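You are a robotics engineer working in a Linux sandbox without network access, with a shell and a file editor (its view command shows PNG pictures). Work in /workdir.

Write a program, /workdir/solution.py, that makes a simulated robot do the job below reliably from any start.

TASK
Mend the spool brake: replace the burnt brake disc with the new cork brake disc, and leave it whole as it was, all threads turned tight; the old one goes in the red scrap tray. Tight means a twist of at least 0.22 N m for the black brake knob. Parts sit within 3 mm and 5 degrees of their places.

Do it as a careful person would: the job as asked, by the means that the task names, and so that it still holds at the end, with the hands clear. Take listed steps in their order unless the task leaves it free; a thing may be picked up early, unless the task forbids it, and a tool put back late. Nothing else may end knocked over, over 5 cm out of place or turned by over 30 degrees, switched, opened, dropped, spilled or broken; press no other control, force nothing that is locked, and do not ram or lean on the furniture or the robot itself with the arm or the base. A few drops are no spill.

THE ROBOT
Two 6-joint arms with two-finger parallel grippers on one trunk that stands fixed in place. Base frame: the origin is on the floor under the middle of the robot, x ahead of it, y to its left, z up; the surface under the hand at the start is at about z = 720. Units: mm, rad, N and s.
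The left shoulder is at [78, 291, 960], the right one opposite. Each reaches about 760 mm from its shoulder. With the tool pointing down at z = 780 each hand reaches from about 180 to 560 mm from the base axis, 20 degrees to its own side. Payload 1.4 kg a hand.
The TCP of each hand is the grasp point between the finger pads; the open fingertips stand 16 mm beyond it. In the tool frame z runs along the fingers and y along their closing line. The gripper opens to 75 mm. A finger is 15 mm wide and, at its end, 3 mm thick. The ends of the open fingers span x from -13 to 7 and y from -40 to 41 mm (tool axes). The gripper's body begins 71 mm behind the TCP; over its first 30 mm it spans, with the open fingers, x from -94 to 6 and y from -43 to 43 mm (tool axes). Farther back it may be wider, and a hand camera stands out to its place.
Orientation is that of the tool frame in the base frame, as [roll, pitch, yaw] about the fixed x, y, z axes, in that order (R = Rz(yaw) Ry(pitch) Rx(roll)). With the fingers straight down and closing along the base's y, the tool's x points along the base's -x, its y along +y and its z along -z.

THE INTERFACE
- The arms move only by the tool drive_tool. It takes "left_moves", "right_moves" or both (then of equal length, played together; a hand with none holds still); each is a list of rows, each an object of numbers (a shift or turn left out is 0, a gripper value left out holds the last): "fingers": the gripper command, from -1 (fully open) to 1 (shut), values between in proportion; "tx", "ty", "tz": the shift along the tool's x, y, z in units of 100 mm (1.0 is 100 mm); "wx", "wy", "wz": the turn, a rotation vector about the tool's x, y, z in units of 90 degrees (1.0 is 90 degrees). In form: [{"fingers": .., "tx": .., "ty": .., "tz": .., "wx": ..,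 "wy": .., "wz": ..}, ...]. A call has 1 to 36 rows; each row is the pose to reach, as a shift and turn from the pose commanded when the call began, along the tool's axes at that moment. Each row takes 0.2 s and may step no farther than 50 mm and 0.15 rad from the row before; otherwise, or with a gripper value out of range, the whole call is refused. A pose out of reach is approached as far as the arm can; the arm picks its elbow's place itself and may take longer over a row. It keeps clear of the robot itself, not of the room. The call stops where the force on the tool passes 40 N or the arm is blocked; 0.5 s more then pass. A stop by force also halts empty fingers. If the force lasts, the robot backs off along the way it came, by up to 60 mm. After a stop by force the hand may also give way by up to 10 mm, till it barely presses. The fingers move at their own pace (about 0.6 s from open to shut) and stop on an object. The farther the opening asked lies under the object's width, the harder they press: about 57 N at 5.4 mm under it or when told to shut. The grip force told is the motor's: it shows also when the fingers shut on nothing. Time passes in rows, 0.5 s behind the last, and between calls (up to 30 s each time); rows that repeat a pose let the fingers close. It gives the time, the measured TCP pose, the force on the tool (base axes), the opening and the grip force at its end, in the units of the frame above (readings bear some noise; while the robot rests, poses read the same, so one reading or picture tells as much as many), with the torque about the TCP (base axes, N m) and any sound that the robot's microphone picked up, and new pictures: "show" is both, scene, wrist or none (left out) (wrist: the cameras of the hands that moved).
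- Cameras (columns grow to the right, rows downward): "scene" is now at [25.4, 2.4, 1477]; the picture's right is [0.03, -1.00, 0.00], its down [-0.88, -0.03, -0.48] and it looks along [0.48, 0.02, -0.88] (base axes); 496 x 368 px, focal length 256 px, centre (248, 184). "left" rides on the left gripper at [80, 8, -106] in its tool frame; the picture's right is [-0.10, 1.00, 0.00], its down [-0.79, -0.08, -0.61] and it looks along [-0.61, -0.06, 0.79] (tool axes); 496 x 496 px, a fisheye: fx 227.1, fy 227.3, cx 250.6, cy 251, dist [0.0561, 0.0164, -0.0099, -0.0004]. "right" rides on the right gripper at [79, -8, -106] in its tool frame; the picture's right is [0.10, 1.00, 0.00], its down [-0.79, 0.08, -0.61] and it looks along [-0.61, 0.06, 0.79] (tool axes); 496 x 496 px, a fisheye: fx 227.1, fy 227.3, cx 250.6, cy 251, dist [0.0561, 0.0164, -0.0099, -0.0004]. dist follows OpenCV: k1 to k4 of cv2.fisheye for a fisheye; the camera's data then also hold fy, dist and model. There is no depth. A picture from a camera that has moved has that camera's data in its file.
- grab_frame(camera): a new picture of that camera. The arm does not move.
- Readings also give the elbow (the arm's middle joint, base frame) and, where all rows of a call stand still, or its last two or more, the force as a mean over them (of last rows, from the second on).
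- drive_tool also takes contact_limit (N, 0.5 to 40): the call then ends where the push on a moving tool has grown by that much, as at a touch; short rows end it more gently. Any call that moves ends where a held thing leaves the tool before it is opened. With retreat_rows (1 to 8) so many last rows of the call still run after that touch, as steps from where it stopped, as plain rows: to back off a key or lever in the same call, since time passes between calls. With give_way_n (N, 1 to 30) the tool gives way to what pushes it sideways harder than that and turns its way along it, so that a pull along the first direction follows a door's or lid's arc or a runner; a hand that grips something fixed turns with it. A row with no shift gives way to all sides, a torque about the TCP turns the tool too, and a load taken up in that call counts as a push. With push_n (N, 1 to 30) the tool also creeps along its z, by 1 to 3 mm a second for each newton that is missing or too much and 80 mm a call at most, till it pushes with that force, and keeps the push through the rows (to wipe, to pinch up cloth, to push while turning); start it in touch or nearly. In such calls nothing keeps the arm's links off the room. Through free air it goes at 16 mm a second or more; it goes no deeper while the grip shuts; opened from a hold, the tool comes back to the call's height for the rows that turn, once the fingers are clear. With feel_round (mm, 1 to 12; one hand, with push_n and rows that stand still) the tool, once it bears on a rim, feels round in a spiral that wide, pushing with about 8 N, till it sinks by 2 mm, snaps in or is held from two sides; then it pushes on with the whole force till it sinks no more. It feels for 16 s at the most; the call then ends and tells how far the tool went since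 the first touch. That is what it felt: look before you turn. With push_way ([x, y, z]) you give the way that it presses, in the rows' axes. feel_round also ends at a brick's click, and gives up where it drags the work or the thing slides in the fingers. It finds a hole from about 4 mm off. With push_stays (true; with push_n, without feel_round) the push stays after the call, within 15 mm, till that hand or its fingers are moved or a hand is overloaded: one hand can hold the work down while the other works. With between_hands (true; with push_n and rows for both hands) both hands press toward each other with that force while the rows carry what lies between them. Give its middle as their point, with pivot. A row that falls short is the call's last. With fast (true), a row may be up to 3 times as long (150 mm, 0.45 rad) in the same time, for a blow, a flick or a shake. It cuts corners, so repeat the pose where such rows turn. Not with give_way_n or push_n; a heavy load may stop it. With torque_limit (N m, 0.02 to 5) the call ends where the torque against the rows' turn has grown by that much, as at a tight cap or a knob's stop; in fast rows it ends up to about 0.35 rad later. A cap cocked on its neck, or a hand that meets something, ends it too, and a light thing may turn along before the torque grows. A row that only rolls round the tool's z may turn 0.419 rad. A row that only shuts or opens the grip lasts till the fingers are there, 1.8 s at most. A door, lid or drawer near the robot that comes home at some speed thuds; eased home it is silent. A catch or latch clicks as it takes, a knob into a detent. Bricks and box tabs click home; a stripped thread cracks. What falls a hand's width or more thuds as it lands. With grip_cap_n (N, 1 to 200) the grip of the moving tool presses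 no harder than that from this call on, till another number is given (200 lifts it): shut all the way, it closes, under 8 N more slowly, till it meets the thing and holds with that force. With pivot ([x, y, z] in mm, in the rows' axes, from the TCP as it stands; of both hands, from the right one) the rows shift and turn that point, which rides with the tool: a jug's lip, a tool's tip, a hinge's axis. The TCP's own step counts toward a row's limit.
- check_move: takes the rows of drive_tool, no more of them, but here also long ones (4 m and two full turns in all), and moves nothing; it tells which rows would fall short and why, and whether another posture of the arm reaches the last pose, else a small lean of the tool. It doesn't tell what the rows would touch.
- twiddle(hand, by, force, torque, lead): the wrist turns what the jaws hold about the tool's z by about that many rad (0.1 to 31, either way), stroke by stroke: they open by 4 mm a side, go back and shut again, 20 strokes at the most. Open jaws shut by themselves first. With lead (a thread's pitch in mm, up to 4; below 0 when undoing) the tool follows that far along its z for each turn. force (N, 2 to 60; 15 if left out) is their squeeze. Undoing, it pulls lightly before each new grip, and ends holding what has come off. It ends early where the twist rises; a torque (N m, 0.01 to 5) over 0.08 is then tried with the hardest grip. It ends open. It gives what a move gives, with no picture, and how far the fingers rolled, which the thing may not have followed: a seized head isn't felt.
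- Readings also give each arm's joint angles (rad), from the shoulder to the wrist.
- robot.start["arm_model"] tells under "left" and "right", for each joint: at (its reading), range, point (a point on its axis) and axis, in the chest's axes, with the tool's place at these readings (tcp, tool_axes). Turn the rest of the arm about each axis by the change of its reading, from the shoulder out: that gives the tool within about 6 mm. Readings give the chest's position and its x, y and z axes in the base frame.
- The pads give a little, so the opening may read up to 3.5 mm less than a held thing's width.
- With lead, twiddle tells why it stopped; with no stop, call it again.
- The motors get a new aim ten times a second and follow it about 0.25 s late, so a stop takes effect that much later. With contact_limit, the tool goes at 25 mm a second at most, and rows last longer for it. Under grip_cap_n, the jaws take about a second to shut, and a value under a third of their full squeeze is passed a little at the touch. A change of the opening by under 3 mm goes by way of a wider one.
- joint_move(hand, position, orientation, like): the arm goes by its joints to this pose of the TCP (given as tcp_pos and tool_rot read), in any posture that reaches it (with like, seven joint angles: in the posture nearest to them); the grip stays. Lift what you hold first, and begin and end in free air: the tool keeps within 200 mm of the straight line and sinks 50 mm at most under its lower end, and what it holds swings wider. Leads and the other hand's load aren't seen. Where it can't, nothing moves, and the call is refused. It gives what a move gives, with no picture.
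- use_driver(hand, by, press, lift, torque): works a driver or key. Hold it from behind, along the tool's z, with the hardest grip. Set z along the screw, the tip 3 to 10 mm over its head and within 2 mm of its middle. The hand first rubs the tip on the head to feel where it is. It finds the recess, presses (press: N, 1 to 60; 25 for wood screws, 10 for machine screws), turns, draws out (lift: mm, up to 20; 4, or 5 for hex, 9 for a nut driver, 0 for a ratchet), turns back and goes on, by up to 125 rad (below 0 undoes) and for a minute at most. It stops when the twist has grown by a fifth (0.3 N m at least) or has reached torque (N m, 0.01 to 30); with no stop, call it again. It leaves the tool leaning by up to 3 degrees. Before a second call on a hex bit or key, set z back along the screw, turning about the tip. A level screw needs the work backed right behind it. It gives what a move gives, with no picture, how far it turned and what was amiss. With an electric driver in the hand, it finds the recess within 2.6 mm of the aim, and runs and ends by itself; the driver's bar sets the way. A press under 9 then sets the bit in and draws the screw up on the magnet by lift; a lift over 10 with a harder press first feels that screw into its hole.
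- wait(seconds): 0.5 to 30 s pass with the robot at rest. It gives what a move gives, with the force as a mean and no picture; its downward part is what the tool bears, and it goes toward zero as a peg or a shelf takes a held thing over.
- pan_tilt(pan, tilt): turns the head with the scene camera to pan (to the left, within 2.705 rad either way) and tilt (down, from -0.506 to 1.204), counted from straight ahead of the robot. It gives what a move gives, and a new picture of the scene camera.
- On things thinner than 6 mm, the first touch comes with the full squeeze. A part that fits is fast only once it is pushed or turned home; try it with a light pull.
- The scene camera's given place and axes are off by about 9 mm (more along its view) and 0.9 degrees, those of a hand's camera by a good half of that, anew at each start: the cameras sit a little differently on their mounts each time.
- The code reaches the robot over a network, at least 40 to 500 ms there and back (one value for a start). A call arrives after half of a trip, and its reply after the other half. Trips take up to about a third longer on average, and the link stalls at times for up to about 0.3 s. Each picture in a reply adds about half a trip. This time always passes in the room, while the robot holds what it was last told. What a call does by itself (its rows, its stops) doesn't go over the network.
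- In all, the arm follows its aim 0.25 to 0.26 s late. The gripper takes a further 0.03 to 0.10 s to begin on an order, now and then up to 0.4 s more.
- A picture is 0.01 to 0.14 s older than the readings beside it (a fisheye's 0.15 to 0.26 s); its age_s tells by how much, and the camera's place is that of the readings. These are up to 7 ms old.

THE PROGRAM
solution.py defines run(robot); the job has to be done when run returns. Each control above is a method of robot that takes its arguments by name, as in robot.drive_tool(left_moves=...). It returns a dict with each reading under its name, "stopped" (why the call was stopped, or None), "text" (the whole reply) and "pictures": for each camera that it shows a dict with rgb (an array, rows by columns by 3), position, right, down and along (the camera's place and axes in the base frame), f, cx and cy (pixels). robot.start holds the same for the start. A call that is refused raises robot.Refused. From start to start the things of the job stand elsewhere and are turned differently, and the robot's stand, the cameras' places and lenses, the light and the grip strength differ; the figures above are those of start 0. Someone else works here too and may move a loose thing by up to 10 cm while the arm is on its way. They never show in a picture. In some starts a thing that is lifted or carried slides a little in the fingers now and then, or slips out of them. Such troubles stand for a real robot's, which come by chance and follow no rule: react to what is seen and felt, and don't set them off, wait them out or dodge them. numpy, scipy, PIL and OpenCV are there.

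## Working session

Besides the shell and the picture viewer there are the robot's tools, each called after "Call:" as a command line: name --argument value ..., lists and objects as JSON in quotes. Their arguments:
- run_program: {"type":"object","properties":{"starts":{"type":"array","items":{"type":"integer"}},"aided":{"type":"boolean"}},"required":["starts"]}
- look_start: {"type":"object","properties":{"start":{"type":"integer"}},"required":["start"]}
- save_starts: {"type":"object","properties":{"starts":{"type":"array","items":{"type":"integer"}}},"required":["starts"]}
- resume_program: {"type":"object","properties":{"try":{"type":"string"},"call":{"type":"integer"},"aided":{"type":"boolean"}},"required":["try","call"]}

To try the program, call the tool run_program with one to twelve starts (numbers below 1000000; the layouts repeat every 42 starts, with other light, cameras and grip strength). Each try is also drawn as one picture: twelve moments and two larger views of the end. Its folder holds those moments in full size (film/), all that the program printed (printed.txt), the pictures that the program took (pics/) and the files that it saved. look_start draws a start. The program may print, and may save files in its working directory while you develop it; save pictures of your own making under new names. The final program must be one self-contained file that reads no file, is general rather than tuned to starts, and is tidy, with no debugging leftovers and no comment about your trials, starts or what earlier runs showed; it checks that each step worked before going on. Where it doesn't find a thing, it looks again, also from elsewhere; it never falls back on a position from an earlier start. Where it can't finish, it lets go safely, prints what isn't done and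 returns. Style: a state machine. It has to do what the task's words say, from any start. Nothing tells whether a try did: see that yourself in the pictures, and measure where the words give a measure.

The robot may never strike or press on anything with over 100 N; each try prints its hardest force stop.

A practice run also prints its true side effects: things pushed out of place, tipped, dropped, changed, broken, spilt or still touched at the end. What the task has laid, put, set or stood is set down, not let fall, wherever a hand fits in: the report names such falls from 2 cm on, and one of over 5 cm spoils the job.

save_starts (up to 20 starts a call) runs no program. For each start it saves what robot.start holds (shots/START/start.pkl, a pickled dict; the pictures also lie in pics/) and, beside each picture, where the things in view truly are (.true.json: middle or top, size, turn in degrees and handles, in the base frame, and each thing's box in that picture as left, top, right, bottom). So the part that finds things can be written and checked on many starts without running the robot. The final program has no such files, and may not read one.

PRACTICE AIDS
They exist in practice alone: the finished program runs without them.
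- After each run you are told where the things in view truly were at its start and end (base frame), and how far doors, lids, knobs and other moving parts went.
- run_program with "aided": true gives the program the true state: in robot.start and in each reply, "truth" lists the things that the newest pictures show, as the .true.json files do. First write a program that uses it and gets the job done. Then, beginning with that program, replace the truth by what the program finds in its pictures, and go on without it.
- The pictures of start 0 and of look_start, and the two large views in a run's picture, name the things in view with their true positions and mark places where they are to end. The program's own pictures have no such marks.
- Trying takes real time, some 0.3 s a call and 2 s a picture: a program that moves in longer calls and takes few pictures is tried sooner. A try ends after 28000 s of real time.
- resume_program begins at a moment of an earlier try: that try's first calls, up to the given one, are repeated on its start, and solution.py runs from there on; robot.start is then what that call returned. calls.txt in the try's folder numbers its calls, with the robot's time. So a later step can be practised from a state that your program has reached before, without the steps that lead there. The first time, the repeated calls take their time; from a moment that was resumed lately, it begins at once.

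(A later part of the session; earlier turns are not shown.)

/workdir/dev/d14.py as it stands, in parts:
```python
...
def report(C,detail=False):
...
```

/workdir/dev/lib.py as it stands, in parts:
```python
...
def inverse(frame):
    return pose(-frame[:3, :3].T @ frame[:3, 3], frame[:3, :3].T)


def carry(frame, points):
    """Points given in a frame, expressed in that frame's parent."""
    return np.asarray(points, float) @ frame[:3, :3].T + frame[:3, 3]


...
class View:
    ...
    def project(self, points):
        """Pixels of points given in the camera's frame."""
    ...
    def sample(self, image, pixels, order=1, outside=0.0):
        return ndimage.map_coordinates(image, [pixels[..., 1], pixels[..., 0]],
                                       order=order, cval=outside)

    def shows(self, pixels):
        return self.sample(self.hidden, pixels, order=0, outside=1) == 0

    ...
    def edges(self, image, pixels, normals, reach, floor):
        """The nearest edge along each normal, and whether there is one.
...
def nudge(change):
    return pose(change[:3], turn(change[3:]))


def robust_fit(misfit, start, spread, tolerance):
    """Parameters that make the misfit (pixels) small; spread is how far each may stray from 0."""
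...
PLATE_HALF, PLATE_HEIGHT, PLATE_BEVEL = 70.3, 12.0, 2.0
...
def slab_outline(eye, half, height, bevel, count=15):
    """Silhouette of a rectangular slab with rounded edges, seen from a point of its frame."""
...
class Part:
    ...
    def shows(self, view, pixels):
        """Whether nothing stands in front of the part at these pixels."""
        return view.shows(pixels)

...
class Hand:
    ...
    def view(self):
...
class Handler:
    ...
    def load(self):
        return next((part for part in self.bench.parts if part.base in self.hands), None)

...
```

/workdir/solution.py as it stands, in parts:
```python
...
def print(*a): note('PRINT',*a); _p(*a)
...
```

```bash
cd /workdir; cat src/70*
```

```text
# ---------------------------------------------------------------- handling the parts

# How far a part's pose may be off, along and about its own axes.
LYING = [5, 5, 5, 0.03, 0.03]
SPOTTED = [8, 8, 10, 0.05, 0.05]
SEATED = [0.3, 0.3, 5, 0.005, 0.005]
HELD = [4, 1, 4, 0.04, 0.06]
SLID = [9, 1, 9, 0.06, 0.25]


class Handler:
    """Picks parts up and sets them down, with one hand at work and the other at rest."""

    def __init__(self, robot):
        self.robot, self.bench = robot, Bench()
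        self.hands = [Hand(robot, "left"), Hand(robot, "right")]
        self.hand = None

    @property
    def load(self):
        return next((part for part in self.bench.parts if part.base in self.hands), None)

    # ------------------------------------------------------------ moving

    def rest(self):
        """Takes the working hand out of the way."""
        hand = self.hand
        if hand is not None:
            porch = hand.porch(hand.aim)
            level = Planner(self.bench, None).safe_level(hand, hand.aim, porch, None)
            hand.go(raised(hand.aim, np.clip(level - hand.aim[2, 3], 0, 90)), porch, hand.rest_pose(),
                    step=45, opening=OPEN)
        self.hand = None

    def employ(self, hand):
        """Makes this the working hand; the first time, it takes its bearings from the stand."""
        if hand is not self.hand and not hand.corrected:
            point = self.bench.stand.frame[:3, 3]
            if hand.distance(point) < 640:
                self.finds_stand(self.travel(hand, hand.lookout(point), opening=OPEN))

    def travel(self, hand, goal, **options):
        """Takes the hand over everything in its way, as low as it can, and returns its view."""
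        start, stations = hand.aim, []
        if hand is not self.hand:
            self.rest()
            start = hand.porch(goal)
            stations, self.hand = [start], hand
        load = self.load
        level = Planner(self.bench, load).safe_level(hand, start, goal, load and load.local)
        stations += [raised(frame, level - frame[2, 3]) for frame in (start, goal)
                     if level > frame[2, 3]]
        return hand.look(*stations, goal, **options)

    def home_in(self, target, observe, within, tries):
        """Steers the hand by sight to where target() wants it; returns the shift still missing.

        It always arrives from above, as the joints' friction then holds it back by the same."""
        hand = self.hand
        for _ in range(tries):
            goal = hand.steer(target())
            above = [raised(goal, 12)] if hand.aim[2, 3] < goal[2, 3] + 7 else []
            observe(hand.look(*above, goal, step=8))
            miss = target()[:3, 3] - hand.frame[:3, 3]
            if np.linalg.norm(miss * [1, 1, 0.7]) < within and gap(hand.frame, target())[1] < within * DEG:
                break
        return miss

    # ------------------------------------------------------------ seeing

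    def finds_stand(self, view):
        """Corrects the hand's pose by the stand or, where that has been moved, the stand's."""
        hand, stand = self.hand, self.bench.stand
        seen = fit_stand(view, stand.frame)
        if seen is None:
            rough = stand.find(view, stand.frame[:3, 3], 140)
            seen = None if rough is None else fit_stand(view, rough)
        if seen is None:
            return False
        seen = min((seen @ pose(axes=turn(k * 90 * DEG * UP)) for k in range(4)),
                   key=lambda each: gap(view.frame @ each, stand.frame)[1])
        found = levelled(view.frame @ seen, TABLE)
        distance, angle = gap(found, stand.frame)
        if distance > (18 if hand.corrected else 60) or angle > (6 if hand.corrected else 10) * DEG:
            stand.frame = found
        view.frame = stand.frame @ inverse(seen)
        hand.correct(view.frame)
        for other in self.hands:
            if not other.corrected:
                other.offset = hand.offset * [1, 1, 0]
        return True

    def sight_stand(self, view):
        if not self.finds_stand(view):
            raise Trouble("the stand is not in sight")

    def finds_tray(self, view):
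        """Brings up to date where the tray stands, if the view shows it."""
        tray = self.bench.tray
        rough = tray.find(view, tray.frame[:3, 3], 160, tray.height - 4)
        if rough is None:
            return False
        fits = [fit_slab(view, pose(rough[:3, 3], guess[:3, :3]), (tray.half, tray.height, 2.0),
                         view.redless(), 5, (24, 12, 6, 3, 3)) for guess in (rough, tray.frame)]
        seen, support = max(fits, key=lambda fit: fit[1].sum())
        tray.frame = levelled(view.frame @ seen, TABLE) if support.sum() >= 20 else rough
        return True

    def spot_part(self, view, part, middle, half):
        """The part's pose where a view shows it within a square, or None."""
        fits = [fit_part(view, part, pose(point), SPOTTED)
                for point in part_candidates(view, part, middle, half)]
        fits = [(frame, quality) for frame, quality in fits
                if not any(other.colour is part.colour
                           and np.linalg.norm(frame[:2, 3] - other.frame[:2, 3]) < other.radius
                           for other in self.bench.others(part))]
        frame, quality = max(fits, key=lambda fit: fit[1], default=(None, 0))
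        return frame if quality > 0.7 else None

    def sight_part(self, part, view):
        """Brings up to date where a part lies as seen from the working hand."""
        if part.base is self.bench.stand:
            self.sight_stand(view)
            return
        frame, quality = fit_part(view, part, part.frame, LYING)
        if quality < 0.7:
            spotted = self.spot_part(view, part, part.frame[:3, 3], 130)
            if spotted is not None or quality < 0.35 or gap(frame, part.frame)[0] > 4:
                frame = spotted
        if frame is None:
            part.lose()
            raise Trouble(f"the {part.name} is not where it was")
        part.put(None, frame)

    def sight_load(self, view):
        """Checks that the hand still holds its part, and sees how that sits in the fingers now."""
        part, hand = self.load, self.hand
        self.check_grip(part)
        frame, quality = fit_part(view, part, part.frame, HELD)
        if quality < 0.8:
            slid, better = fit_part(view, part, part.frame, SLID, (24, 16, 10, 6, 3, 3))
            if better > quality + 0.1:
                frame, quality = slid, better
        if quality > 0.65:
            part.put(hand, frame)
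        part.hide(view)
        return quality > 0.45

    def sight_both(self, view):
        if not self.sight_load(view):
            raise Trouble(f"the {self.load.name} does not show in the hand")
        self.sight_stand(view)

    def grips(self, part):
        return part.squeeze + 3 < self.hand.width < part.width + 5

    def check_grip(self, part):
        if not self.grips(part):
            raise Trouble(f"the {part.name} is not between the fingers")

    def is_seated(self, part, view, rise=0.0):
        """Whether a view shows the part on the spindle, on its seat or so far over it."""
        seat = raised(self.bench.seat(part), rise)
        frame, quality = fit_part(view, part, seat, SEATED)
        return quality > 0.55 and gap(frame, seat)[0] < 3.5

    # ------------------------------------------------------------ taking

    def places(self, part, base):
        """Where a part may be set down on the stand, in the tray or (None) on the table."""
        bench = self.bench
        if base is bench.stand:
            return [(0.0, bench.seat(part))]
        if base is bench.tray:
            return [(0.15 * np.hypot(x, y), base.frame @ pose([x, y, base.face]))
                    for x in (0, -12, 12) for y in (0, -25, 25)]
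        kept = []
        if bench.hub.base is bench.stand and bench.cork.base is None:
            route = self.plan(bench.cork, bench.stand, self.hands)
            if route and not bench.on_axis(route.give.frame):
                kept.append((bench.cork, route.give.frame))
            if part is not bench.hub:
                spots = bench.spots(bench.hub, kept)
                route = Planner(bench, bench.hub).route(self.hands, bench.hub.frame, spots)
                kept += [(bench.hub, route.give.frame)] if route else []
        return bench.spots(part, kept)

    def plan(self, part, base, hands):
        """The best route to one of the part's places or, failing that, to a spot on the way."""
        planner, places = Planner(self.bench, part), self.places(part, base)
        return (planner.route(hands, part.frame, places)
                or base and planner.route(hands, part.frame, planner.relays(self.hands, places)))

    def hover(self, part, route):
        """The pose from which the hand looks at a part before it takes it."""
        top = part.frame[2, 3] + part.height
        if self.bench.on_axis(part.frame):
            top = max(top, TABLE + SPINDLE_TOP)
        return raised(grasp(part.frame, route.take.yaw, route.hold),
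                      top + 28 - part.frame[2, 3] - part.low)

    def approach(self, part, base):
        """Brings an open hand over the part, in a posture that will also do for setting it down."""
        route = None
        for _ in range(5):
            route = route and self.plan(part, base, [route.hand]) or self.plan(part, base, self.hands)
            if not route:
                raise Trouble(f"no hand can take the {part.name} there")
            hand = route.hand
            if hand is self.hand:
                distance, angle = gap(hand.frame, self.hover(part, route))
                if distance < 22 and angle < 15 * DEG and hand.width > OPEN - 3:
                    return route
            elif part.base is not self.bench.stand:
                self.employ(hand)
            self.sight_part(part, self.travel(hand, self.hover(part, route), opening=OPEN))
        raise Trouble(f"the hand does not get over the {part.name}")

    def straddle(self, part, route, rise=0.0):
        """Lowers the open fingers round the part."""
        def target(height):
            return lambda: raised(grasp(part.frame, route.take.yaw, route.hold), rise + height)

        def observe(view):
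            self.sight_part(part, view)

        miss = self.home_in(target(part.height - part.low + 8 - rise), observe, 4, 3)
        if np.linalg.norm(miss) < 6:
            miss = self.home_in(target(0), observe, 2.0, 4)
        if np.linalg.norm(miss[:2]) > 3.5 or not -5.5 < miss[2] < 3:
            raise Trouble(f"the fingers do not get round the {part.name}")

    def fetch(self, part, base):
        """Picks the part up and lifts it clear."""
        route = self.approach(part, base)
        self.straddle(part, route)
        hand, threaded = self.hand, self.bench.on_axis(part.frame)
        lift = TABLE + SPINDLE_TOP + 20 - part.frame[2, 3] if threaded else 30
        hand.go(opening=part.squeeze)
        self.check_grip(part)
        between = carry(inverse(hand.frame), part.frame[:3, 3]) * [1, 0, 1]
        part.put(hand, hand.frame @ pose(between, route.hold[:3, :3]))
        goal = raised(hand.aim, max(lift, 30) + 4)
        self.sight_load(hand.look(goal, step=8))
        if goal[2, 3] - hand.frame[2, 3] > 20:
            raise Trouble(f"the {part.name} does not come up")

    # ------------------------------------------------------------ setting down

    def bring(self, part, base, fit=None):
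        """Takes a part to the stand, the tray or (None) the table, or one leg of the way."""
        if self.load is not part:
            self.fetch(part, base)
        planner, places = Planner(self.bench, part), self.places(part, base)
        give = planner.posture(self.hand, part.local, places)
        if give is None and base is not None:
            base, give = None, planner.posture(self.hand, part.local, planner.relays(self.hands, places))
        if give is None:
            raise Trouble(f"there is no place for the {part.name}")
        if base is self.bench.stand:
            over = self.on_spindle(part, give.yaw, SPINDLE_TOP + 20)
            self.sight_both(self.travel(self.hand, over))
            if gap(over, self.on_spindle(part, give.yaw, SPINDLE_TOP + 20))[0] < 30:
                (fit or self.slide_on)(part, give.yaw)
        else:
            self.set_down(part, base, give)

    def let_go(self, part, base, frame):
        """Opens the fingers, draws them off upward and returns the view from there."""
        hand = self.hand
        hand.go(raised(hand.aim, max(hand.frame[2, 3] - hand.aim[2, 3], 0)))
        hand.go(opening=min(part.width + 20, OPEN))
        part.put(base, frame)
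        top = TABLE + SPINDLE_TOP if self.bench.on_axis(frame) else frame[2, 3]
        rise = max(top - frame[2, 3] - 16, part.height) - part.low + 28
        return hand.look(raised(hand.aim, rise), step=12)

    def set_down(self, part, base, give):
        hand, bench = self.hand, self.bench
        frame = give.frame
        view = self.travel(hand, raised(grasp(frame, give.yaw, part.local), 45))
        self.sight_load(view)
        if base is bench.tray:
            before = base.frame[:3, 3]
            if not self.finds_tray(view):
                self.finds_tray(self.travel(hand, hand.lookout(before)))
                raise Trouble("the scrap tray is not where it was")
            frame = shifted(frame, base.frame[:3, 3] - before)
            if gap(frame, give.frame)[0] > 20 or base.beyond(frame[:3, 3]) > -44:
                return
        elif not bench.is_free(view, frame[:3, 3], part):
            raise Trouble(f"the place for the {part.name} is taken")
        under = min(part.low, 0)
        low = hand.steer(raised(grasp(frame, give.yaw, part.local), -under - 9))
        hand.go(raised(low, hand.aim[2, 3] - low[2, 3]), low, step=8)
        self.check_grip(part)
        view = self.let_go(part, None, pose(part.frame[:3, 3] + under * UP))
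        self.sight_part(part, view)
        if base is bench.tray and bench.tray.beyond(part.frame[:3, 3]) < -20:
            part.put(base, part.frame)

    def on_spindle(self, part, yaw, height):
        """The hand's pose that has the held part on the spindle's axis, at a height over the table."""
        return grasp(raised(self.bench.stand.frame, height), yaw, part.local)

    def line_up(self, part, yaw, height, within):
        miss = self.home_in(lambda: self.on_spindle(part, yaw, height), self.sight_both, within, 4)
        if np.linalg.norm(miss[:2]) > 3:
            raise Trouble(f"the {part.name} does not line up with the spindle")

    def lower(self, part, yaw):
        """Slides the held part down the spindle, step by step, and wiggles it where it sticks."""
        hand, sticking = self.hand, 0
        for _ in range(12):
            left = part.frame[2, 3] - TABLE - part.seat
            if left < (6 if sticking else 2.5):
                return
            if sticking > 3:
                break
            goal = hand.steer(self.on_spindle(part, yaw, part.seat + max(left - 20, -1)))
            wiggle = [swung(shifted(goal, 4 * heading(angle)), part.frame[:3, 3], 0.1 * np.sin(angle) * UP)
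                      for angle in np.arange(6 if sticking else 0) * 60 * DEG]
            before = part.frame[2, 3]
            view = hand.look(*wiggle, goal, step=8)
            self.check_grip(part)
            part.hide(view)
            self.sight_stand(view)
            sticking = sticking + 1 if before - part.frame[2, 3] < 0.3 * min(left, 20) else 0
        raise Trouble(f"the {part.name} does not slide down the spindle")

    def slide_on(self, part, yaw):
        """Lowers the held part along the spindle and leaves it on its seat."""
        bench = self.bench
        self.line_up(part, yaw, SPINDLE_TOP + 10, 2.0)
        self.lower(part, yaw)
        view = self.let_go(part, bench.stand, bench.seat(part))
        self.sight_stand(view)
        if not self.is_seated(part, view):
            part.lose()
            raise Trouble(f"the {part.name} is not on its seat")
```

```bash
cd /workdir; cat src/80* src/90*; cat dev/build.sh dev/rec.py dev/ov.sh
```

```text
# ---------------------------------------------------------------- turning the knob

STROKE_OPENING = 60.0
GRIP_HEIGHT = 77.0          # the knob's underside over the table, halfway up its thread
STOP_TWIST, FULL_TWIST = 0.3, 0.5


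class Strokes:
    """Commands that turn a hand about the spindle's true axis, learnt at three headings."""

    def __init__(self, handler, yaw, hold, height, observe, way):
        self.hand, self.stand, self.knob = handler.hand, handler.bench.stand, handler.bench.knob
        self.yaw, self.hold = yaw, hold
        self.start, self.end = -way * SWING, way * SWING
        angles, biases = [self.start, 0.0, self.end], []
        for angle in angles:
            hand = self.hand
            goal = hand.steer(self.true(angle, height))
            observe(hand.look(*line(hand.aim, goal, angle=0.25)))
            biases.append(np.r_[hand.command[:3, 3] - hand.frame[:3, 3],
                                turn_vector(hand.command[:3, :3] @ hand.frame[:3, :3].T)])
        self.bias = np.polyfit(angles, biases, 2)

    @property
    def angle(self):
        """How far the hand stands from the middle of its stroke."""
        return angle_about(UP, self.command(0.0, 0.0)[:3, 1], self.hand.command[:3, 1])

    def true(self, angle, height):
        return grasp(raised(self.stand.frame, height), self.yaw + angle, self.hold)

    def command(self, angle, height):
        true, bias = self.true(angle, height), angle ** np.array([2, 1, 0]) @ self.bias
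        return pose(true[:3, 3] + bias[:3], turn(bias[3:]) @ true[:3, :3])

    def sweep(self, start, end, height, pace=0.135):
        count = int(abs(end - start) / pace) + 1
        return [(self.command(angle, height), None) for angle in np.linspace(start, end, count + 1)[1:]]

    def stroke(self, height, pace=0.135):
        return self.sweep(self.start, self.end, height, pace)

    def run(self, steps, **options):
        stopped = self.hand.run(steps, **options)
        if stopped:
            raise Trouble(stopped)

    def regrip(self, height):
        """Opens, goes back to the stroke's start and shuts again."""
        here, there = self.command(self.angle, height), self.command(self.start, height)
        self.run([(here, None), (here, STROKE_OPENING)] + self.sweep(self.angle, self.start, height)
                 + [(there, None), (there, self.knob.squeeze)])

    def lifts(self, steps, height):
        """Plays the steps, then pulls lightly; tells whether the knob follows upward."""
        before = self.hand.reading[2, 3]
        self.run(steps + [(self.command(self.end, height + 12), None)] * 2)
        if self.hand.reading[2, 3] - before < 3:
            return False
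        self.run([(self.command(self.end, height + 22), None)] * 2)
        return self.hand.reading[2, 3] - before > 9


class Threader(Handler):
    """Turns the knob off and on, in strokes of a quarter turn."""

    def take_knob(self, base, way):
        """Sets the open fingers round the knob on its thread, ready to turn it one way."""
        knob = self.bench.knob
        route = self.approach(knob, base)
        self.straddle(knob, route, GRIP_HEIGHT - knob.seat)
        return Strokes(self, route.take.yaw, route.hold, GRIP_HEIGHT, self.sight_stand, way)

    def unscrew(self):
        """Turns till the knob comes off, and keeps it in the hand."""
        strokes, knob = self.take_knob(None, 1), self.bench.knob
        hand = self.hand
        for _ in range(40):
            strokes.regrip(GRIP_HEIGHT)
            self.check_grip(knob)
            level = hand.frame[2, 3]
            if strokes.lifts(strokes.stroke(GRIP_HEIGHT), GRIP_HEIGHT):
                under = TABLE + SPINDLE_TOP + hand.frame[2, 3] - level
                frame = hand.frame @ strokes.hold
                knob.put(hand, raised(frame, under - frame[2, 3]))
                self.sight_load(hand.look())
                return
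        raise Trouble("the knob does not come off")

    def find_hole(self):
        """Presses the held knob on the spindle's tip."""
        hand = self.hand
        hand.go(raised(hand.aim, -14), step=4)

    def start_thread(self, knob, yaw):
        """Turns the held knob onto the thread by half a turn, and lets it go there."""
        hand, bench = self.hand, self.bench
        strokes = Strokes(self, yaw, knob.local, SPINDLE_TOP + 14, self.sight_both, -1)
        for attempt in range(4):
            strokes.run(strokes.sweep(strokes.end, strokes.start, SPINDLE_TOP + 16))
            self.line_up(knob, yaw + strokes.start, SPINDLE_TOP + 4, 1.3)
            self.find_hole()
            strokes.hold = knob.local
            steps = strokes.stroke(SPINDLE_TOP - 9, 0.135 if attempt == 0 else 0.07)
            sway = min(attempt, 2) * 1.2 * DEG
            tip = hand.as_read(raised(bench.stand.frame, SPINDLE_TOP))[:3, 3]
            strokes.run([(swung(frame, tip, sway * heading(0.7 * index)), None)
                         for index, (frame, _) in enumerate(steps[:-1])] + steps[-1:])
            self.check_grip(knob)
            if not strokes.lifts([], SPINDLE_TOP):
                break
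        else:
            raise Trouble("the thread does not take")
        strokes.regrip(SPINDLE_TOP - 1)
        self.check_grip(knob)
        if strokes.lifts(strokes.stroke(SPINDLE_TOP - 4), SPINDLE_TOP):
            raise Trouble("the thread does not hold")
        strokes.run([(strokes.command(strokes.end, SPINDLE_TOP - 1), None)] * 2)
        self.sight_stand(self.let_go(knob, bench.stand, bench.seat(knob)))

    def wrenches(self):
        """Turns on in small steps; tells whether the knob then resists with the full twist."""
        hand = self.hand
        for _ in range(9):
            hand.go(swung(hand.aim, self.bench.stand.frame[:3, 3], -0.04 * UP))
            if (hand.tilt @ hand.moment)[2] >= FULL_TWIST:
                return True
        return False

    def tighten(self):
        """Turns the knob home, lets go and looks whether it sits down on the bush."""
        bench, knob = self.bench, self.bench.knob
        strokes = self.take_knob(bench.stand, -1)
        for _ in range(40):
            strokes.regrip(GRIP_HEIGHT)
            self.check_grip(knob)
            if self.hand.run(strokes.stroke(GRIP_HEIGHT), torque_limit=STOP_TWIST) and self.wrenches():
                break
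        else:
            raise Trouble("the knob does not come tight")
        view = self.let_go(knob, bench.stand, bench.seat(knob))
        self.sight_stand(view)
        return self.is_seated(knob, view)


# ---------------------------------------------------------------- the job, as a state machine

HEAD_POSES = [(0.0, 1.08), (0.0, 0.95), (0.2, 1.15), (-0.2, 1.15)]
MOST_VISITS = 10


class Job(Threader):
    """Each state is a method; what is known of the parts decides which comes next."""

    def __init__(self, robot):
        super().__init__(robot)
        self.surveyed = self.tight = False
        self.trouble = None
        self.visits = Counter()

    def next_state(self):
        bench = self.bench
        if self.trouble is not None:
            return self.recover
        if not self.surveyed:
            return self.survey
        if self.load is None and any(part.missing for part in bench.parts):
            return self.search
        if bench.burnt.base is not bench.tray:
            if bench.knob.base is bench.stand:
                return self.unscrew_knob
            if not bench.is_parked(bench.knob):
                return self.park_knob
            if not bench.is_parked(bench.bush):
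                return self.park_bush
            if not bench.is_parked(bench.hub):
                return self.park_hub
            return self.scrap_burnt_disc
        if bench.cork.base is not bench.stand:
            return self.fit_cork_disc
        if bench.hub.base is not bench.stand:
            return self.fit_hub
        if bench.bush.base is not bench.stand:
            return self.fit_bush
        if bench.knob.base is not bench.stand:
            return self.fit_knob
        if not self.tight:
            return self.tighten_knob
        return None if self.hand is None else self.rest

    def work(self):
        """Goes from state to state till the job is done or one of them has failed too often."""
        last = None
        while (state := self.next_state()) is not None:
            self.visits[state.__name__] += 1
            if self.visits[state.__name__] > MOST_VISITS * (4 if state == self.recover else 1):
                self.give_up(last)
                return
            try:
                state()
            except Trouble as trouble:
                self.trouble = last = trouble

    # ------------------------------------------------------------ finding things

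    def survey(self):
        bench = self.bench
        for hand in self.hands:
            hand.go(hand.rest_pose(), step=45)
        pan, tilt = HEAD_POSES[(self.visits["survey"] - 1) % len(HEAD_POSES)]
        view = View(self.robot.pan_tilt(pan=pan, tilt=tilt)["pictures"]["scene"])
        view.hide(view.pixels(np.array([[x, y, PLATFORM_TOP] for x in (0, PLATFORM_FRONT)
                                        for y in (-PLATFORM_SIDE, PLATFORM_SIDE)])))
        bench.survey(view)
        for part in (bench.burnt, bench.hub, bench.bush, bench.knob):
            part.put(bench.stand, bench.seat(part))
        bench.cork.put(None, bench.board.frame)
        bench.cork.lose()
        self.surveyed = True

    def locate(self, part, view, middle):
        """Whether a view shows the missing part, on the spindle or near a point."""
        bench = self.bench
        squares = [(np.r_[middle[:2], TABLE + height], 190) for height in (4, 20)]
        if np.linalg.norm(bench.stand.frame[:2, 3] - middle[:2]) < 120 and self.finds_stand(view):
            if any(self.is_seated(part, view, rise) for rise in ((0, 5, 10) if part is bench.knob else (0,))):
                part.put(bench.stand, bench.seat(part))
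                return True
            squares += [(bench.stand.frame[:3, 3] + height * UP, 30) for height in (40, 60, 80)]
        for square in squares:
            frame = self.spot_part(view, part, *square)
            if frame is not None:
                inside = part is bench.burnt and bench.tray.beyond(frame[:3, 3]) < -20
                part.put(bench.tray if inside else None, frame)
                return True
        return False

    def search(self):
        part = next(part for part in self.bench.parts if part.missing)
        last = part.frame[:3, 3]
        for point in [last] + [last + 160 * heading(angle) for angle in np.arange(6) * 60 * DEG]:
            hand = min(self.hands, key=lambda hand: hand.distance(point) - 120 * (hand is self.hand))
            self.employ(hand)
            if self.locate(part, self.travel(hand, hand.lookout(point), opening=OPEN), point):
                return
        raise Trouble(f"the {part.name} is not to be found")

    # ------------------------------------------------------------ the steps of the repair

    def unscrew_knob(self):
        self.unscrew()

    def park_knob(self):
        self.bring(self.bench.knob, None)

    def park_bush(self):
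        self.bring(self.bench.bush, None)

    def park_hub(self):
        self.bring(self.bench.hub, None)

    def scrap_burnt_disc(self):
        self.bring(self.bench.burnt, self.bench.tray)

    def fit_cork_disc(self):
        self.bring(self.bench.cork, self.bench.stand)

    def fit_hub(self):
        self.bring(self.bench.hub, self.bench.stand)

    def fit_bush(self):
        self.bring(self.bench.bush, self.bench.stand)

    def fit_knob(self):
        self.bring(self.bench.knob, self.bench.stand, self.start_thread)

    def tighten_knob(self):
        self.tight = self.tighten()

    # ------------------------------------------------------------ when a step fails

    def comes_free(self):
        """Pulls lightly upward; tells whether the hand rises, and slackens if not."""
        hand, before = self.hand, self.hand.frame[2, 3]
        while hand.frame[2, 3] < before + 10:
            if hand.aim[2, 3] > hand.frame[2, 3] + 18:
                hand.go(hand.frame, step=8)
                return False
            hand.go(raised(hand.aim, 8), step=8)
        return True

    def recover(self):
        """Lets go of what is not properly held, and draws the hand back."""
        hand, part = self.hand, self.load
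        self.trouble = None
        if hand is None:
            return
        if part is not None:
            if self.grips(part) and self.comes_free():
                return
            part.lose()
        hand.go(opening=OPEN)
        hand.go(raised(hand.aim, np.clip(TABLE + 140 - hand.aim[2, 3], 0, 100)), step=15)

    def give_up(self, trouble):
        """Sets down what is held, takes the hand away and tells what is left to do."""
        bench = self.bench
        for _ in range(4):
            try:
                self.recover()
                if self.load is not None:
                    self.bring(self.load, None)
                self.rest()
                break
            except Trouble:
                continue
        steps = [("scrapping the burnt disc", bench.burnt.base is bench.tray)]
        steps += [(f"fitting the {part.name}", steps[0][1] and part.base is bench.stand)
                  for part in (bench.cork, bench.hub, bench.bush, bench.knob)]
        steps.append(("tightening the knob", self.tight))
        print(f"Gave up ({trouble}). Not done:", ", ".join(name for name, done in steps if not done))


def run(robot):
    Job(robot).work()
#!/bin/bash
# build.sh -> dev/lib.py ; build.sh dev [extra.py] -> logged solution.py ; build.sh final
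cd /workdir; cat src/*.py > dev/lib.py
if [ "$1" = final ]; then cat src/*.py > solution.py
elif [ "$1" = dev ]; then cat src/*.py ${2:+dev/$2} dev/rec.py > solution.py; fi


import pickle,traceback,time
np.set_printoptions(precision=1,suppress=True,linewidth=200)
LOG=[]; TRUTH={}; JOB=[]
def _pack(r):
    r=dict(r); r['pictures']={k:dict(p,rgb=cv2.imencode('.png',np.asarray(p['rgb']))[1]) for k,p in (r.get('pictures') or {}).items()}; return r
class Rec:
    def __init__(s,robot):
        s._r=robot; s.start=robot.start; s.Refused=robot.Refused; s._t(robot.start); LOG.append(dict(call='start',kw={},r=_pack(robot.start)))
    def _t(s,r):
        for t in r.get('truth') or []: TRUTH[t['name']]=t
    def __getattr__(s,n):
        def f(**kw):
            r=getattr(s._r,n)(**kw); s._t(r); LOG.append(dict(call=n,kw=kw,r=_pack(r)))
            if r.get('stopped'): note('   stopped:',r['stopped'][:150])
            for l in r['text'].split('\n'):
                if not l.startswith(('left_','right_','chest','head','clock','right joints','left joints','stopped','stops so','truth')) and l.strip(): note('   text:',l[:200])
            return r
        return f
_f=open('out.txt','w'); _p=print
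def note(*a): _p('%3d %4d'%(len(LOG)-1,LOG[-1]['r'].get('clock',0)),*a,file=_f,flush=True)
def print(*a): note('PRINT',*a); _p(*a)
NAMES={'knob':'black brake knob','bush':'red spring bush','hub':'grey spool hub','burnt disc':'burnt brake disc','cork disc':'new cork brake disc'}
def trs(part):
    t=TRUTH.get(NAMES[part.name]); s=TRUTH.get('orange spindle stand')
    if not t or not s: return ''
    return 'TRUE %s t%s y%d'%([int(round(x)) for x in np.array(t['centre'])-[s['centre'][0],s['centre'][1],720+part.height/2]],t.get('tilt'),t['yaw'])
def rel(part): return part.frame[:3,3]-JOB[0].bench.stand.frame[:3,3]
_view=Hand.view
def _v(self):
    v=_view(self); b=JOB[0].bench
    LOG[-1].update(side=self.side,frame=v.frame.copy(),mount=self.mount.copy(),width=self.width,stand=b.stand.frame.copy(),parts={p.name:p.frame for p in b.parts if p.local is not None}); return v
Hand.view=_v
def _wrap(cls,name,after):
    f=getattr(cls,name)
    def g(self,*a,**k):
        r=f(self,*a,**k); after(self,r,*a,**k); return r
    setattr(cls,name,g)
_fit=fit_part; Q=[0]
def fit_part(*a,**k):
    r=_fit(*a,**k); Q[0]=r[1]; return r
_wrap(Job,'__init__',lambda s,r,robot:JOB.append(s))
def _lean(hold): return round(np.arcsin(inverse(hold)[0,2])/DEG,1)
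_wrap(Handler,'approach',lambda s,r,p,*a:note(' route',p.name,r.hand.side,'lean',_lean(r.hold),'cost %.0f'%r.cost,'veer %d'%((r.take.yaw-r.hand.bearing(r.take.frame))/DEG),'to',r.give.frame[:2,3],'off',r.hand.offset,turn_vector(r.hand.tilt)/DEG,'mount',r.hand.calibrated))
_wrap(Handler,'home_in',lambda s,r,*a:note('  home miss',r,'F',s.hand.force,'lag',s.hand.aim[:3,3]-s.hand.frame[:3,3]))
_wrap(Handler,'sight_load',lambda s,r,*a:note('   load',s.load.name,'q%.2f'%Q[0],'w',s.hand.width,s.load.local[:3,3],_lean(s.load.local),'at',rel(s.load),trs(s.load)))
_wrap(Handler,'sight_part',lambda s,r,p,*a:None if p.base is not None else note('   part',p.name,'q%.2f'%Q[0],rel(p),'slant %.1f'%(slant(p.frame)/DEG),trs(p)))
_wrap(Handler,'is_seated',lambda s,r,p,*a:note('  seated',p.name,r,'q%.2f'%Q[0],trs(p)))
_wrap(Handler,'let_go',lambda s,r,p,*a:note('  let go',p.name,trs(p)))
_ns=Job.next_state
def _next(self):
    st=_ns(self)
    if self.trouble is not None: note('TROUBLE',self.trouble)
    elif st is not None:
        note('STATE',st.__name__)
        r=self.robot; self.robot=None; ov=[h.open_views for h in self.hands]; rp=[h.reply for h in self.hands]
        for h in self.hands: h.robot=None; h.open_views=[]; h.reply=None
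        b=self.bench; SNAP[len(LOG)-1]=_dump(self)
        self.robot=r
        for h,o,q in zip(self.hands,ov,rp): h.robot=r; h.open_views=o; h.reply=q
    return st
SNAP={}
def _dump(job):
    b=job.bench; name=lambda o:None if o is None else getattr(o,'side',None) or [k for k,v in vars(b).items() if v is o][0]
    return dict(hands=[{k:np.copy(getattr(h,k)) for k in ('command','offset','tilt','corrected','mount','told_mount','calibrated')} for h in job.hands],
        hand=name(job.hand),slabs=[None if s.frame is None else s.frame.copy() for s in (b.stand,b.tray,b.board)],parts=[(name(p.base),None if p.local is None else p.local.copy(),p.missing) for p in b.parts],
        bare=None if b.bare is None else np.packbits(b.bare),clutter=None if b.clutter is None else np.packbits(b.clutter))
Job.next_state=_next
_wrap(Handler,'lower',lambda s,r,p,y:note('  lower',p.name,rel(p),'F',s.hand.force,trs(p)))
_wrap(Handler,'finds_tray',lambda s,r,v:note('  tray',r,s.bench.tray.frame[:2,3]))
_wrap(Strokes,'lifts',lambda s,r,st,h:note('  lifts',r,'F',s.hand.force) if r or h>80 else None)
_wrap(Threader,'wrenches',lambda s,r:note('  wrench',r,s.hand.moment*100))
_run=run
def run(robot):
    try: _run(Rec(robot))
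    except Exception: note(traceback.format_exc()); raise
    finally: note('END'); pickle.dump(SNAP,open('snap.pkl','wb')); pickle.dump(LOG,open('log.pkl','wb'))
#!/bin/bash
for d in /workdir/runs/$1*; do echo "== ${d##*/} $(grep -c . $d/calls.txt)"; grep -h "TROUBLE\|stopped\|wrench\|seated.*False\|seated knob\|text:\|PRINT\|Error" $d/out.txt | grep -v "torque grew\|TROUBLE stopped" | cut -c1-140 | awk '!s[substr($0,10,50)]++' | head -${2:-8}; done
```

```bash
cd /workdir; cat dev/d18.py dev/d14.py dev/d6.py; grep -n "def find_bolt" -A48 runs/019_start100/solution.py; ls /tmp/*.pkl; ls runs | tail -30; du -sh runs
```

```text
from b8 import *
import re
for d in sorted(glob.glob('/workdir/runs/01[579]_start*')):
    run,s=d.split('/')[-1].split('_start'); idx=[int(l.split()[0]) for l in open(d+'/out.txt') if ' tray ' in l and 'TROUBLE' not in l]
    if not idx: continue
    L=load(run,s); T=truth(L); t=T['red scrap tray']
    for i in idx[:2]:
        e=L[i]; v=hview(e); burnt.put(None,e['parts']['burnt disc']); burnt.hide(v); off=e['stand'][:3,3]-np.r_[T['orange spindle stand']['centre'][:2],720]
        tray.frame=pose(np.r_[t['centre'][:2],720]+off+[6,-6,0],turn((t['yaw']+(90 if t['size'][0]>t['size'][1] else 0)+3)*DEG*UP))
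        rough=tray.find(v,tray.frame[:3,3],120,26); o=''
        for g in (tray.frame,rough):
            if g is None: o+=' none'; continue
            seen,sup=fit_slab(v,g,(tray.half,30,2.),v.redless(),5,(24,12,6,3,3)); o+=' %s %s'%(sup,((v.frame@seen)[:3,3]-tray.frame[:3,3]+[6,-6,0]).round())
        print(s,i,o)
from b8 import *
import sys,lib,re,os
def collect():
    C=[]
    for d in sorted(glob.glob('/workdir/runs/01[79]_start*')):
        run,s=d.split('/')[-1].split('_start'); L=load(run,s); state=''
        for l in open(d+'/out.txt'):
            if 'STATE' in l: state=l.split()[-1]
            m=re.match(r' *(\d+) +\d+ +load (\w+( disc)?) ',l)
            if not m or not state.startswith('fit'): continue
            i=int(m.group(1)); e=L[i]; t,tilt=true_rel(e,NAMES[m.group(2)])
            if t is None or np.linalg.norm(t[:2])>15 or 'side' not in e: continue
            e=dict(e); e['r']=dict(e['r'],pictures={e['side']:e['r']['pictures'][e['side']]}); e.pop('kw')
            C.append((run,int(s),i,m.group(2),e,t,tilt))
    pickle.dump(C,open('/tmp/lineups.pkl','wb'))
def evaluate(c):
    run,s,i,n,e,t,tilt=c; P=[p for p in B.parts if p.name==n][0]; v=hview(e)
    F,q=fit_part(v,P,e['parts'][n],HELD); P.put(None,F); P.hide(v); seen=lib.fit_stand(v,e['stand'])
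    if seen is None: return None
    cam=e['stand']@inverse(seen); G=cam@inverse(v.frame)@F; err=carry(G,[0,0,HT[n]/2])-e['stand'][:3,3]-t
    f=unit((cam[:3,2])*[1,1,0]); return np.r_[err@f,err@np.cross(UP,f),err[2],slant(G)/DEG-tilt]
def report(C,detail=False):
    from multiprocessing import Pool
    R=Pool(2).map(evaluate,C)
    for n in ('cork disc','hub','bush','knob'):
        by={}
        for c,r in zip(C,R):
            if c[3]==n and r is not None: by.setdefault((c[0],c[1]),[]).append(r)
        A=np.vstack([np.array(x) for x in by.values()]); print(n,len(A),'mean',A.mean(0),'sd',A.std(0),'max',np.abs(A).max(0), 'none',sum(r is None for c,r in zip(C,R) if c[3]==n))
        if detail: print('   fwd by run',{k[1]:round(np.mean(x,0)[0],1) for k,x in by.items()})
    return R
if __name__=='__main__':
    if not os.path.exists('/tmp/lineups.pkl'): collect()
    report(pickle.load(open('/tmp/lineups.pkl','rb')),True)
from parts import *
import sys
def restore(run,s,at=None):
    L=load(run,s); S=pickle.load(open(glob.glob(f'/workdir/runs/{int(run):03d}_start{s}')[0]+'/snap.pkl','rb'))
    k=max(i for i in S if at is None or i<=at); d=S[k]; J=Job(Fake(L[0]['r'])); B=J.bench
    sc=[e for e in L if e['call']=='pan_tilt'][-1]; v=View(sc['r']['pictures']['scene']); B.plan=Plan(v,MIDDLE,560,TABLE,4.0); n=B.plan.seen.size
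    B.bare=np.unpackbits(d['bare'])[:n].reshape(B.plan.seen.shape)>0; B.clutter=np.unpackbits(d['clutter'])[:n].reshape(B.plan.seen.shape)>0
    for sl,f in zip((B.stand,B.tray,B.board),d['slabs']): sl.frame=f
    for h,x in zip(J.hands,d['hands']):
        for a,b in x.items(): setattr(h,a,b if b.ndim else b.item())
    look=lambda n:None if n is None else J.hands[n=='right'] if n in('left','right') else getattr(B,n)
    for p,(b,l,m) in zip(B.parts,d['parts']): p.base,p.local,p.missing=look(b),l,m
    J.hand=look(d['hand']); J.surveyed=True
    return J,L
def chart(J,part=None):
    B=J.bench; im=np.clip(B.plan.rgb*170,0,255).astype(np.uint8); im[B.bare,1]=np.minimum(255,im[B.bare,1].astype(int)+40); im=cv2.resize(im,None,fx=2,fy=2)
    px=lambda p:tuple(int(x) for x in ((np.array(p[:2])-B.plan.points[0,0,:2])/2)[::-1])
    for p in B.parts: cv2.circle(im,px(p.frame[:3,3]),int(p.radius/2),(0,0,255),1)
    for h in J.hands:
        for r in (500,600): cv2.circle(im,px(h.arm.points[0]),r//2,(255,0,255),1)
    for c,f in B.spots(part or B.bush): cv2.circle(im,px(f[:3,3]),2,(255,255,0),-1)
    return np.ascontiguousarray(im[::-1,::-1][60:440,30:530])
if __name__=='__main__':
    mont([chart(restore(17,85,67)[0]),chart(restore(17,87,99)[0]),chart(restore(17,86,69)[0])],3)
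396:def find_bolt(view, pixel, radius):
397-    """Middle of a steel bolt head on the orange plate, or None."""
398-    span = int(radius + 5)
399-    offsets = np.stack(np.meshgrid(*[np.arange(-span, span + 1.0)] * 2), -1).reshape(-1, 2)
400-    distance = np.linalg.norm(offsets, axis=1)
401-    inner, rim = distance < radius + 1, (distance > radius + 1) & (distance < radius + 2.5)
402-    for _ in range(3):
403-        spots = pixel + offsets
404-        red, blue = (view.sample(view.rgb[..., k], spots) for k in (0, 2))
405-        colour = (red - blue) / (red + 1)
406-        plate = np.median(colour[rim])
407-        weight = np.clip((1 - colour[inner] / max(plate, 0.1)) * 2 - 0.4, 0, 1)
408-        if plate < 0.4 or weight.sum() < 0.25 * radius ** 2:
409-            return None
410-        pixel = weight @ spots[inner] / weight.sum()
411-    clear = view.shows(spots[rim]).all() and np.percentile(red[rim], 8) > 0.55 * np.median(red[rim])
412-    return pixel if clear else None
413-
414-
415-def fit_slab(view, frame, shape, image, floor, reaches, bolts=()):
416-    """A slab's pose in the camera's frame, and how many outline points on each side bear it out.
417-
418-    The guess may be well off sideways, as the hand's pose and the slab's place both are unsure."""
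419-    guess = inverse(view.frame) @ frame
420-    spread = np.array([15, 15, 8, 0.05, 0.05, 0.1])
421-    change = np.zeros(6)
422-    for reach in reaches:
423-        seen = guess @ nudge(change)
424-        points, along, outward = slab_outline(inverse(seen)[:3, 3], *shape)
425-        axes = seen[:3, :3].T
426-        pixels, normals = view.normals(carry(seen, points), along @ axes, outward @ axes)
427-        spots, good = view.edges(image, pixels, normals, reach, floor)
428-        good &= view.shows(spots + 2 * normals) & view.shows(spots - 2 * normals)
429-        good &= view.sample(view.bright, spots + 3 * normals) > 0.4 * np.median(view.bright)
430-        heads = []
431-        for bolt in bolts if reach < 6 else ():
432-            middle = carry(seen, bolt)
433-            pixel = find_bolt(view, view.project(middle), 8 * view.focal[0] / np.linalg.norm(middle))
434-            if pixel is not None:
435-                heads.append((bolt, pixel))
436-
437-        def misfit(values):
438-            moved = guess @ nudge(values)
439-            outline = ((view.project(carry(moved, points)) - spots) * normals).sum(1)[good]
440-            return np.concatenate([outline] + [view.project(carry(moved, bolt)) - pixel
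441-                                               for bolt, pixel in heads for _ in range(2)])
442-
443-        change = robust_fit(misfit, change, spread, max(0.5, reach / 5))
444-    good[good] = np.abs(misfit(change)[:good.sum()]) < 0.8
/tmp/lineprep.pkl
/tmp/lineups.pkl
014_start42
014_start51
014_start64
014_start75
015_start42
015_start50
015_start64
015_start75
016_start0
017_start84
017_start85
017_start86
017_start87
017_start88
017_start89
017_start90
017_start91
018_start85
019_start100
019_start101
019_start85
019_start87
019_start92
019_start93
019_start94
019_start95
019_start96
019_start97
019_start98
019_start99
2.2G	runs
```

```bash
cd /workdir; dev/build.sh; cd dev; grep -n "BOLT" ../runs/019_start100/solution.py; cat > f1.py <<'EOF'
from d14 import *
import lib
def find_bolt(view, pixel, radius):
    span = int(radius + 5)
    offsets = np.stack(np.meshgrid(*[np.arange(-span, span + 1.0)] * 2), -1).reshape(-1, 2)
    distance = np.linalg.norm(offsets, axis=1)
    inner, rim = distance < radius + 1, (distance > radius + 1) & (distance < radius + 2.5)
    for _ in range(3):
        spots = pixel + offsets
        red, blue = (view.sample(view.rgb[..., k], spots) for k in (0, 2))
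        colour = (red - blue) / (red + 1)
        plate = np.median(colour[rim])
        weight = np.clip((1 - colour[inner] / max(plate, 0.1)) * 2 - 0.4, 0, 1)
        if plate < 0.4 or weight.sum() < 0.25 * radius ** 2:
            return None
        pixel = weight @ spots[inner] / weight.sum()
    clear = view.shows(spots[rim]).all() and np.percentile(red[rim], 8) > 0.55 * np.median(red[rim])
    return pixel if clear else None
PAR=dict(w=(0.5,0.5),bxy=55.7,bz=15,half=70.3)
def fit_stand2(view, frame, reaches=(24, 12, 6, 3, 3)):
    shape = ((PAR['half'],)*2, PLATE_HEIGHT, PLATE_BEVEL); image=view.rgb[..., 2] - view.rgb[..., 0]; floor=7
    bolts=[np.array([x*PAR['bxy'],y*PAR['bxy'],PAR['bz']]) for x in (-1,1) for y in (-1,1)]
    guess = inverse(view.frame) @ frame
    spread = np.array([15, 15, 8, 0.05, 0.05, 0.1])
    change = np.zeros(6)
    for reach in reaches:
        seen = guess @ nudge(change)
        points, along, outward = slab_outline(inverse(seen)[:3, 3], *shape)
        axes = seen[:3, :3].T
        pixels, normals = view.normals(carry(seen, points), along @ axes, outward @ axes)
        spots, good = view.edges(image, pixels, normals, reach, floor)
        good &= view.shows(spots + 2 * normals) & view.shows(spots - 2 * normals)
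        good &= view.sample(view.bright, spots + 3 * normals) > 0.4 * np.median(view.bright)
        heads = []
        for bolt in bolts if reach < 6 else ():
            middle = carry(seen, bolt)
            pixel = find_bolt(view, view.project(middle), 8 * view.focal[0] / np.linalg.norm(middle))
            if pixel is not None:
                heads.append((bolt, pixel))
        def misfit(values):
            moved = guess @ nudge(values)
            outline = ((view.project(carry(moved, points)) - spots) * normals).sum(1)[good]
            return np.concatenate([outline] + [(view.project(carry(moved, bolt)) - pixel)*PAR['w'] for bolt, pixel in heads])
        change = robust_fit(misfit, change, spread, max(0.5, reach / 5))
    good[good] = np.abs(misfit(change)[:good.sum()]) < 0.8
    support=good.reshape(4, -1).sum(1)
    return guess@nudge(change) if support.sum() >= 24 and np.sort(support)[1] >= 4 else None
if __name__=='__main__':
    C=pickle.load(open('/tmp/lineups.pkl','rb')); lib.fit_stand=fit_stand2
    for w in ((0,0),(0.4,0.4),(0.7,0.7),(1,0),(1.4,0),(1.4,0.4)):
        PAR['w']=w; print(w); report(C)
EOF
time python3 f1.py
```

```text
378:BOLTS = np.array([[x, y, 14.5] for x in (-56, 56) for y in (-56, 56)])
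451:    seen, support = fit_slab(view, frame, shape, view.rgb[..., 2] - view.rgb[..., 0], 7, reaches, BOLTS)
(0, 0)
cork disc 63 mean [-0.2 -0.5  1.0 -0.2] sd [ 0.8  1.0  0.6  0.7] max [ 1.8  3.0  2.1  1.9] none 0
hub 56 mean [-0.1 -0.2  1.5 -0.4] sd [ 0.6  0.9  0.5  0.6] max [ 2.1  2.8  3.7  1.7] none 0
bush 47 mean [ 0.4 -0.0  0.9  0.1] sd [ 0.8  0.8  0.6  0.7] max [ 2.0  1.5  2.2  1.8] none 0
knob 127 mean [ 0.4 -0.2  1.1 -0.6] sd [ 0.7  1.1  0.6  0.6] max [ 2.0  2.8  2.8  2.3] none 0
(0.4, 0.4)
cork disc 63 mean [-0.3 -0.5  1.0 -0.2] sd [ 0.7  1.0  0.6  0.7] max [ 1.8  3.0  2.0  1.9] none 0
hub 56 mean [-0.1 -0.2  1.5 -0.5] sd [ 0.7  0.8  0.5  0.7] max [ 2.3  2.1  3.6  2.0] none 0
bush 47 mean [ 0.3 -0.0  0.9  0.1] sd [ 0.8  0.8  0.6  0.7] max [ 1.9  1.5  2.2  1.8] none 0
knob 127 mean [ 0.4 -0.2  1.1 -0.6] sd [ 0.7  1.0  0.6  0.6] max [ 1.9  2.4  2.8  2.4] none 0
(0.7, 0.7)
cork disc 63 mean [-0.3 -0.5  1.0 -0.2] sd [ 0.8  1.0  0.6  0.7] max [ 1.9  3.0  2.0  1.9] none 0
hub 56 mean [-0.1 -0.2  1.5 -0.5] sd [ 0.8  0.7  0.5  0.7] max [ 2.4  1.9  3.6  2.1] none 0
bush 47 mean [ 0.3 -0.1  0.8  0.1] sd [ 0.7  0.7  0.6  0.7] max [ 1.8  1.6  2.2  1.7] none 0
knob 127 mean [ 0.4 -0.2  1.0 -0.6] sd [ 0.7  0.9  0.6  0.7] max [ 1.8  2.2  2.8  2.4] none 0
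(1, 0)
cork disc 63 mean [-0.3 -0.5  1.0 -0.2] sd [ 0.8  0.9  0.6  0.7] max [ 1.6  2.9  2.0  1.8] none 0
hub 56 mean [-0.5 -0.1  1.4 -0.6] sd [ 0.6  0.6  0.5  0.6] max [ 1.9  1.6  3.5  1.9] none 0
bush 47 mean [ 0.3 -0.0  0.9  0.1] sd [ 0.8  0.7  0.6  0.7] max [ 1.9  1.4  2.1  1.7] none 0
knob 127 mean [ 0.3 -0.2  1.0 -0.6] sd [ 0.7  0.9  0.6  0.7] max [ 1.9  2.1  2.8  2.4] none 0
(1.4, 0)
cork disc 63 mean [-0.3 -0.5  0.9 -0.2] sd [ 0.8  0.9  0.6  0.7] max [ 1.7  2.9  1.9  1.8] none 0
hub 56 mean [-0.7 -0.1  1.4 -0.7] sd [ 0.7  0.6  0.5  0.7] max [ 2.4  1.6  3.4  2.1] none 0
bush 47 mean [ 0.3 -0.1  0.8  0.1] sd [ 0.8  0.7  0.6  0.7] max [ 1.9  1.4  2.1  1.7] none 0
knob 127 mean [ 0.3 -0.2  1.0 -0.6] sd [ 0.7  0.9  0.6  0.7] max [ 1.9  2.0  2.7  2.5] none 0
(1.4, 0.4)
cork disc 63 mean [-0.3 -0.5  0.9 -0.2] sd [ 0.7  1.0  0.6  0.7] max [ 1.7  2.9  2.0  1.8] none 0
hub 56 mean [-0.5 -0.1  1.4 -0.6] sd [ 0.7  0.6  0.5  0.7] max [ 2.2  1.6  3.5  2.2] none 0
bush 47 mean [ 0.3 -0.1  0.8  0.1] sd [ 0.7  0.7  0.6  0.7] max [ 1.8  1.4  2.1  1.7] none 0
knob 127 mean [ 0.3 -0.2  1.0 -0.7] sd [ 0.7  0.9  0.6  0.7] max [ 1.8  1.9  2.7  2.5] none 0
real	4m47.658s
user	9m8.222s
sys	0m5.981s
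```

```bash
cd /workdir; grep -c "lifts True" runs/019*/out.txt; grep -h "TROUBLE" runs/019*/out.txt | cut -c10-100 | sort | uniq -c | sort -rn | head -20; for d in runs/019*; do echo ${d##*_} $(grep " route" $d/out.txt | sed -E 's/.*route ([a-z]+).* (left|right) lean ([-0-9.]+) cost ([0-9]+).*/\1:\4/' | tr '\n' ' '); done
```

```text
runs/019_start100/out.txt:1
runs/019_start101/out.txt:1
runs/019_start85/out.txt:1
runs/019_start87/out.txt:1
runs/019_start92/out.txt:1
runs/019_start93/out.txt:1
runs/019_start94/out.txt:1
runs/019_start95/out.txt:1
runs/019_start96/out.txt:1
runs/019_start97/out.txt:1
runs/019_start98/out.txt:1
runs/019_start99/out.txt:1
      3 TROUBLE stopped in row 7 (right hand): the force on the tool passed its limit at 45 N (the 
      2 TROUBLE the arm fell short
      1 TROUBLE the hub does not slide down the spindle
      1 TROUBLE stopped in row 7 (right hand): the force on the tool passed its limit at 44 N (the 
      1 TROUBLE stopped in row 6 (right hand): the force on the tool passed its limit at 48 N (the 
      1 TROUBLE stopped in row 6 (right hand): the force on the tool passed its limit at 44 N (the 
      1 TROUBLE stopped in row 1 (right hand): the force on the tool passed its limit at 41 N (the 
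      1 TROUBLE stopped in row 1 (right hand): the force on the tool passed its limit at 40 N (the 
start100 knob:6 bush:6 hub:7 burnt:1 cork:4 hub:1 bush:1 knob:1 knob:1
start101 knob:7 bush:7 hub:6 burnt:1 cork:33 hub:1 bush:2 knob:1 knob:1
start85 knob:12 bush:14 hub:11 burnt:1 cork:16 hub:5 bush:5 knob:3 knob:1
start87 knob:6 bush:8 hub:10 burnt:1 cork:63 hub:1 bush:3 knob:1 knob:1
start92 knob:13 bush:12 hub:11 burnt:7 cork:27 hub:5 bush:7 knob:10 knob:7
start93 knob:6 bush:8 hub:7 burnt:8 cork:12 hub:1 bush:8 knob:1 knob:1
start94 knob:6 bush:7 hub:7 burnt:5 cork:3 hub:1 bush:1 knob:1 knob:1
start95 knob:11 bush:10 hub:9 burnt:3 cork:37 hub:3 bush:5 knob:5 knob:5
start96 knob:6 bush:6 hub:6 burnt:14 cork:17 hub:1 bush:1 knob:1 knob:1
start97 knob:6 bush:7 hub:7 burnt:1 burnt:135 burnt:135 burnt:135 burnt:135 burnt:136 burnt:135 burnt:135 burnt:135
start98 knob:8 bush:7 hub:7 burnt:5 cork:12 hub:1 bush:1 knob:3 knob:1
start99 knob:6 bush:7 hub:7 burnt:15 cork:57 hub:1 bush:1 knob:1 knob:1
```

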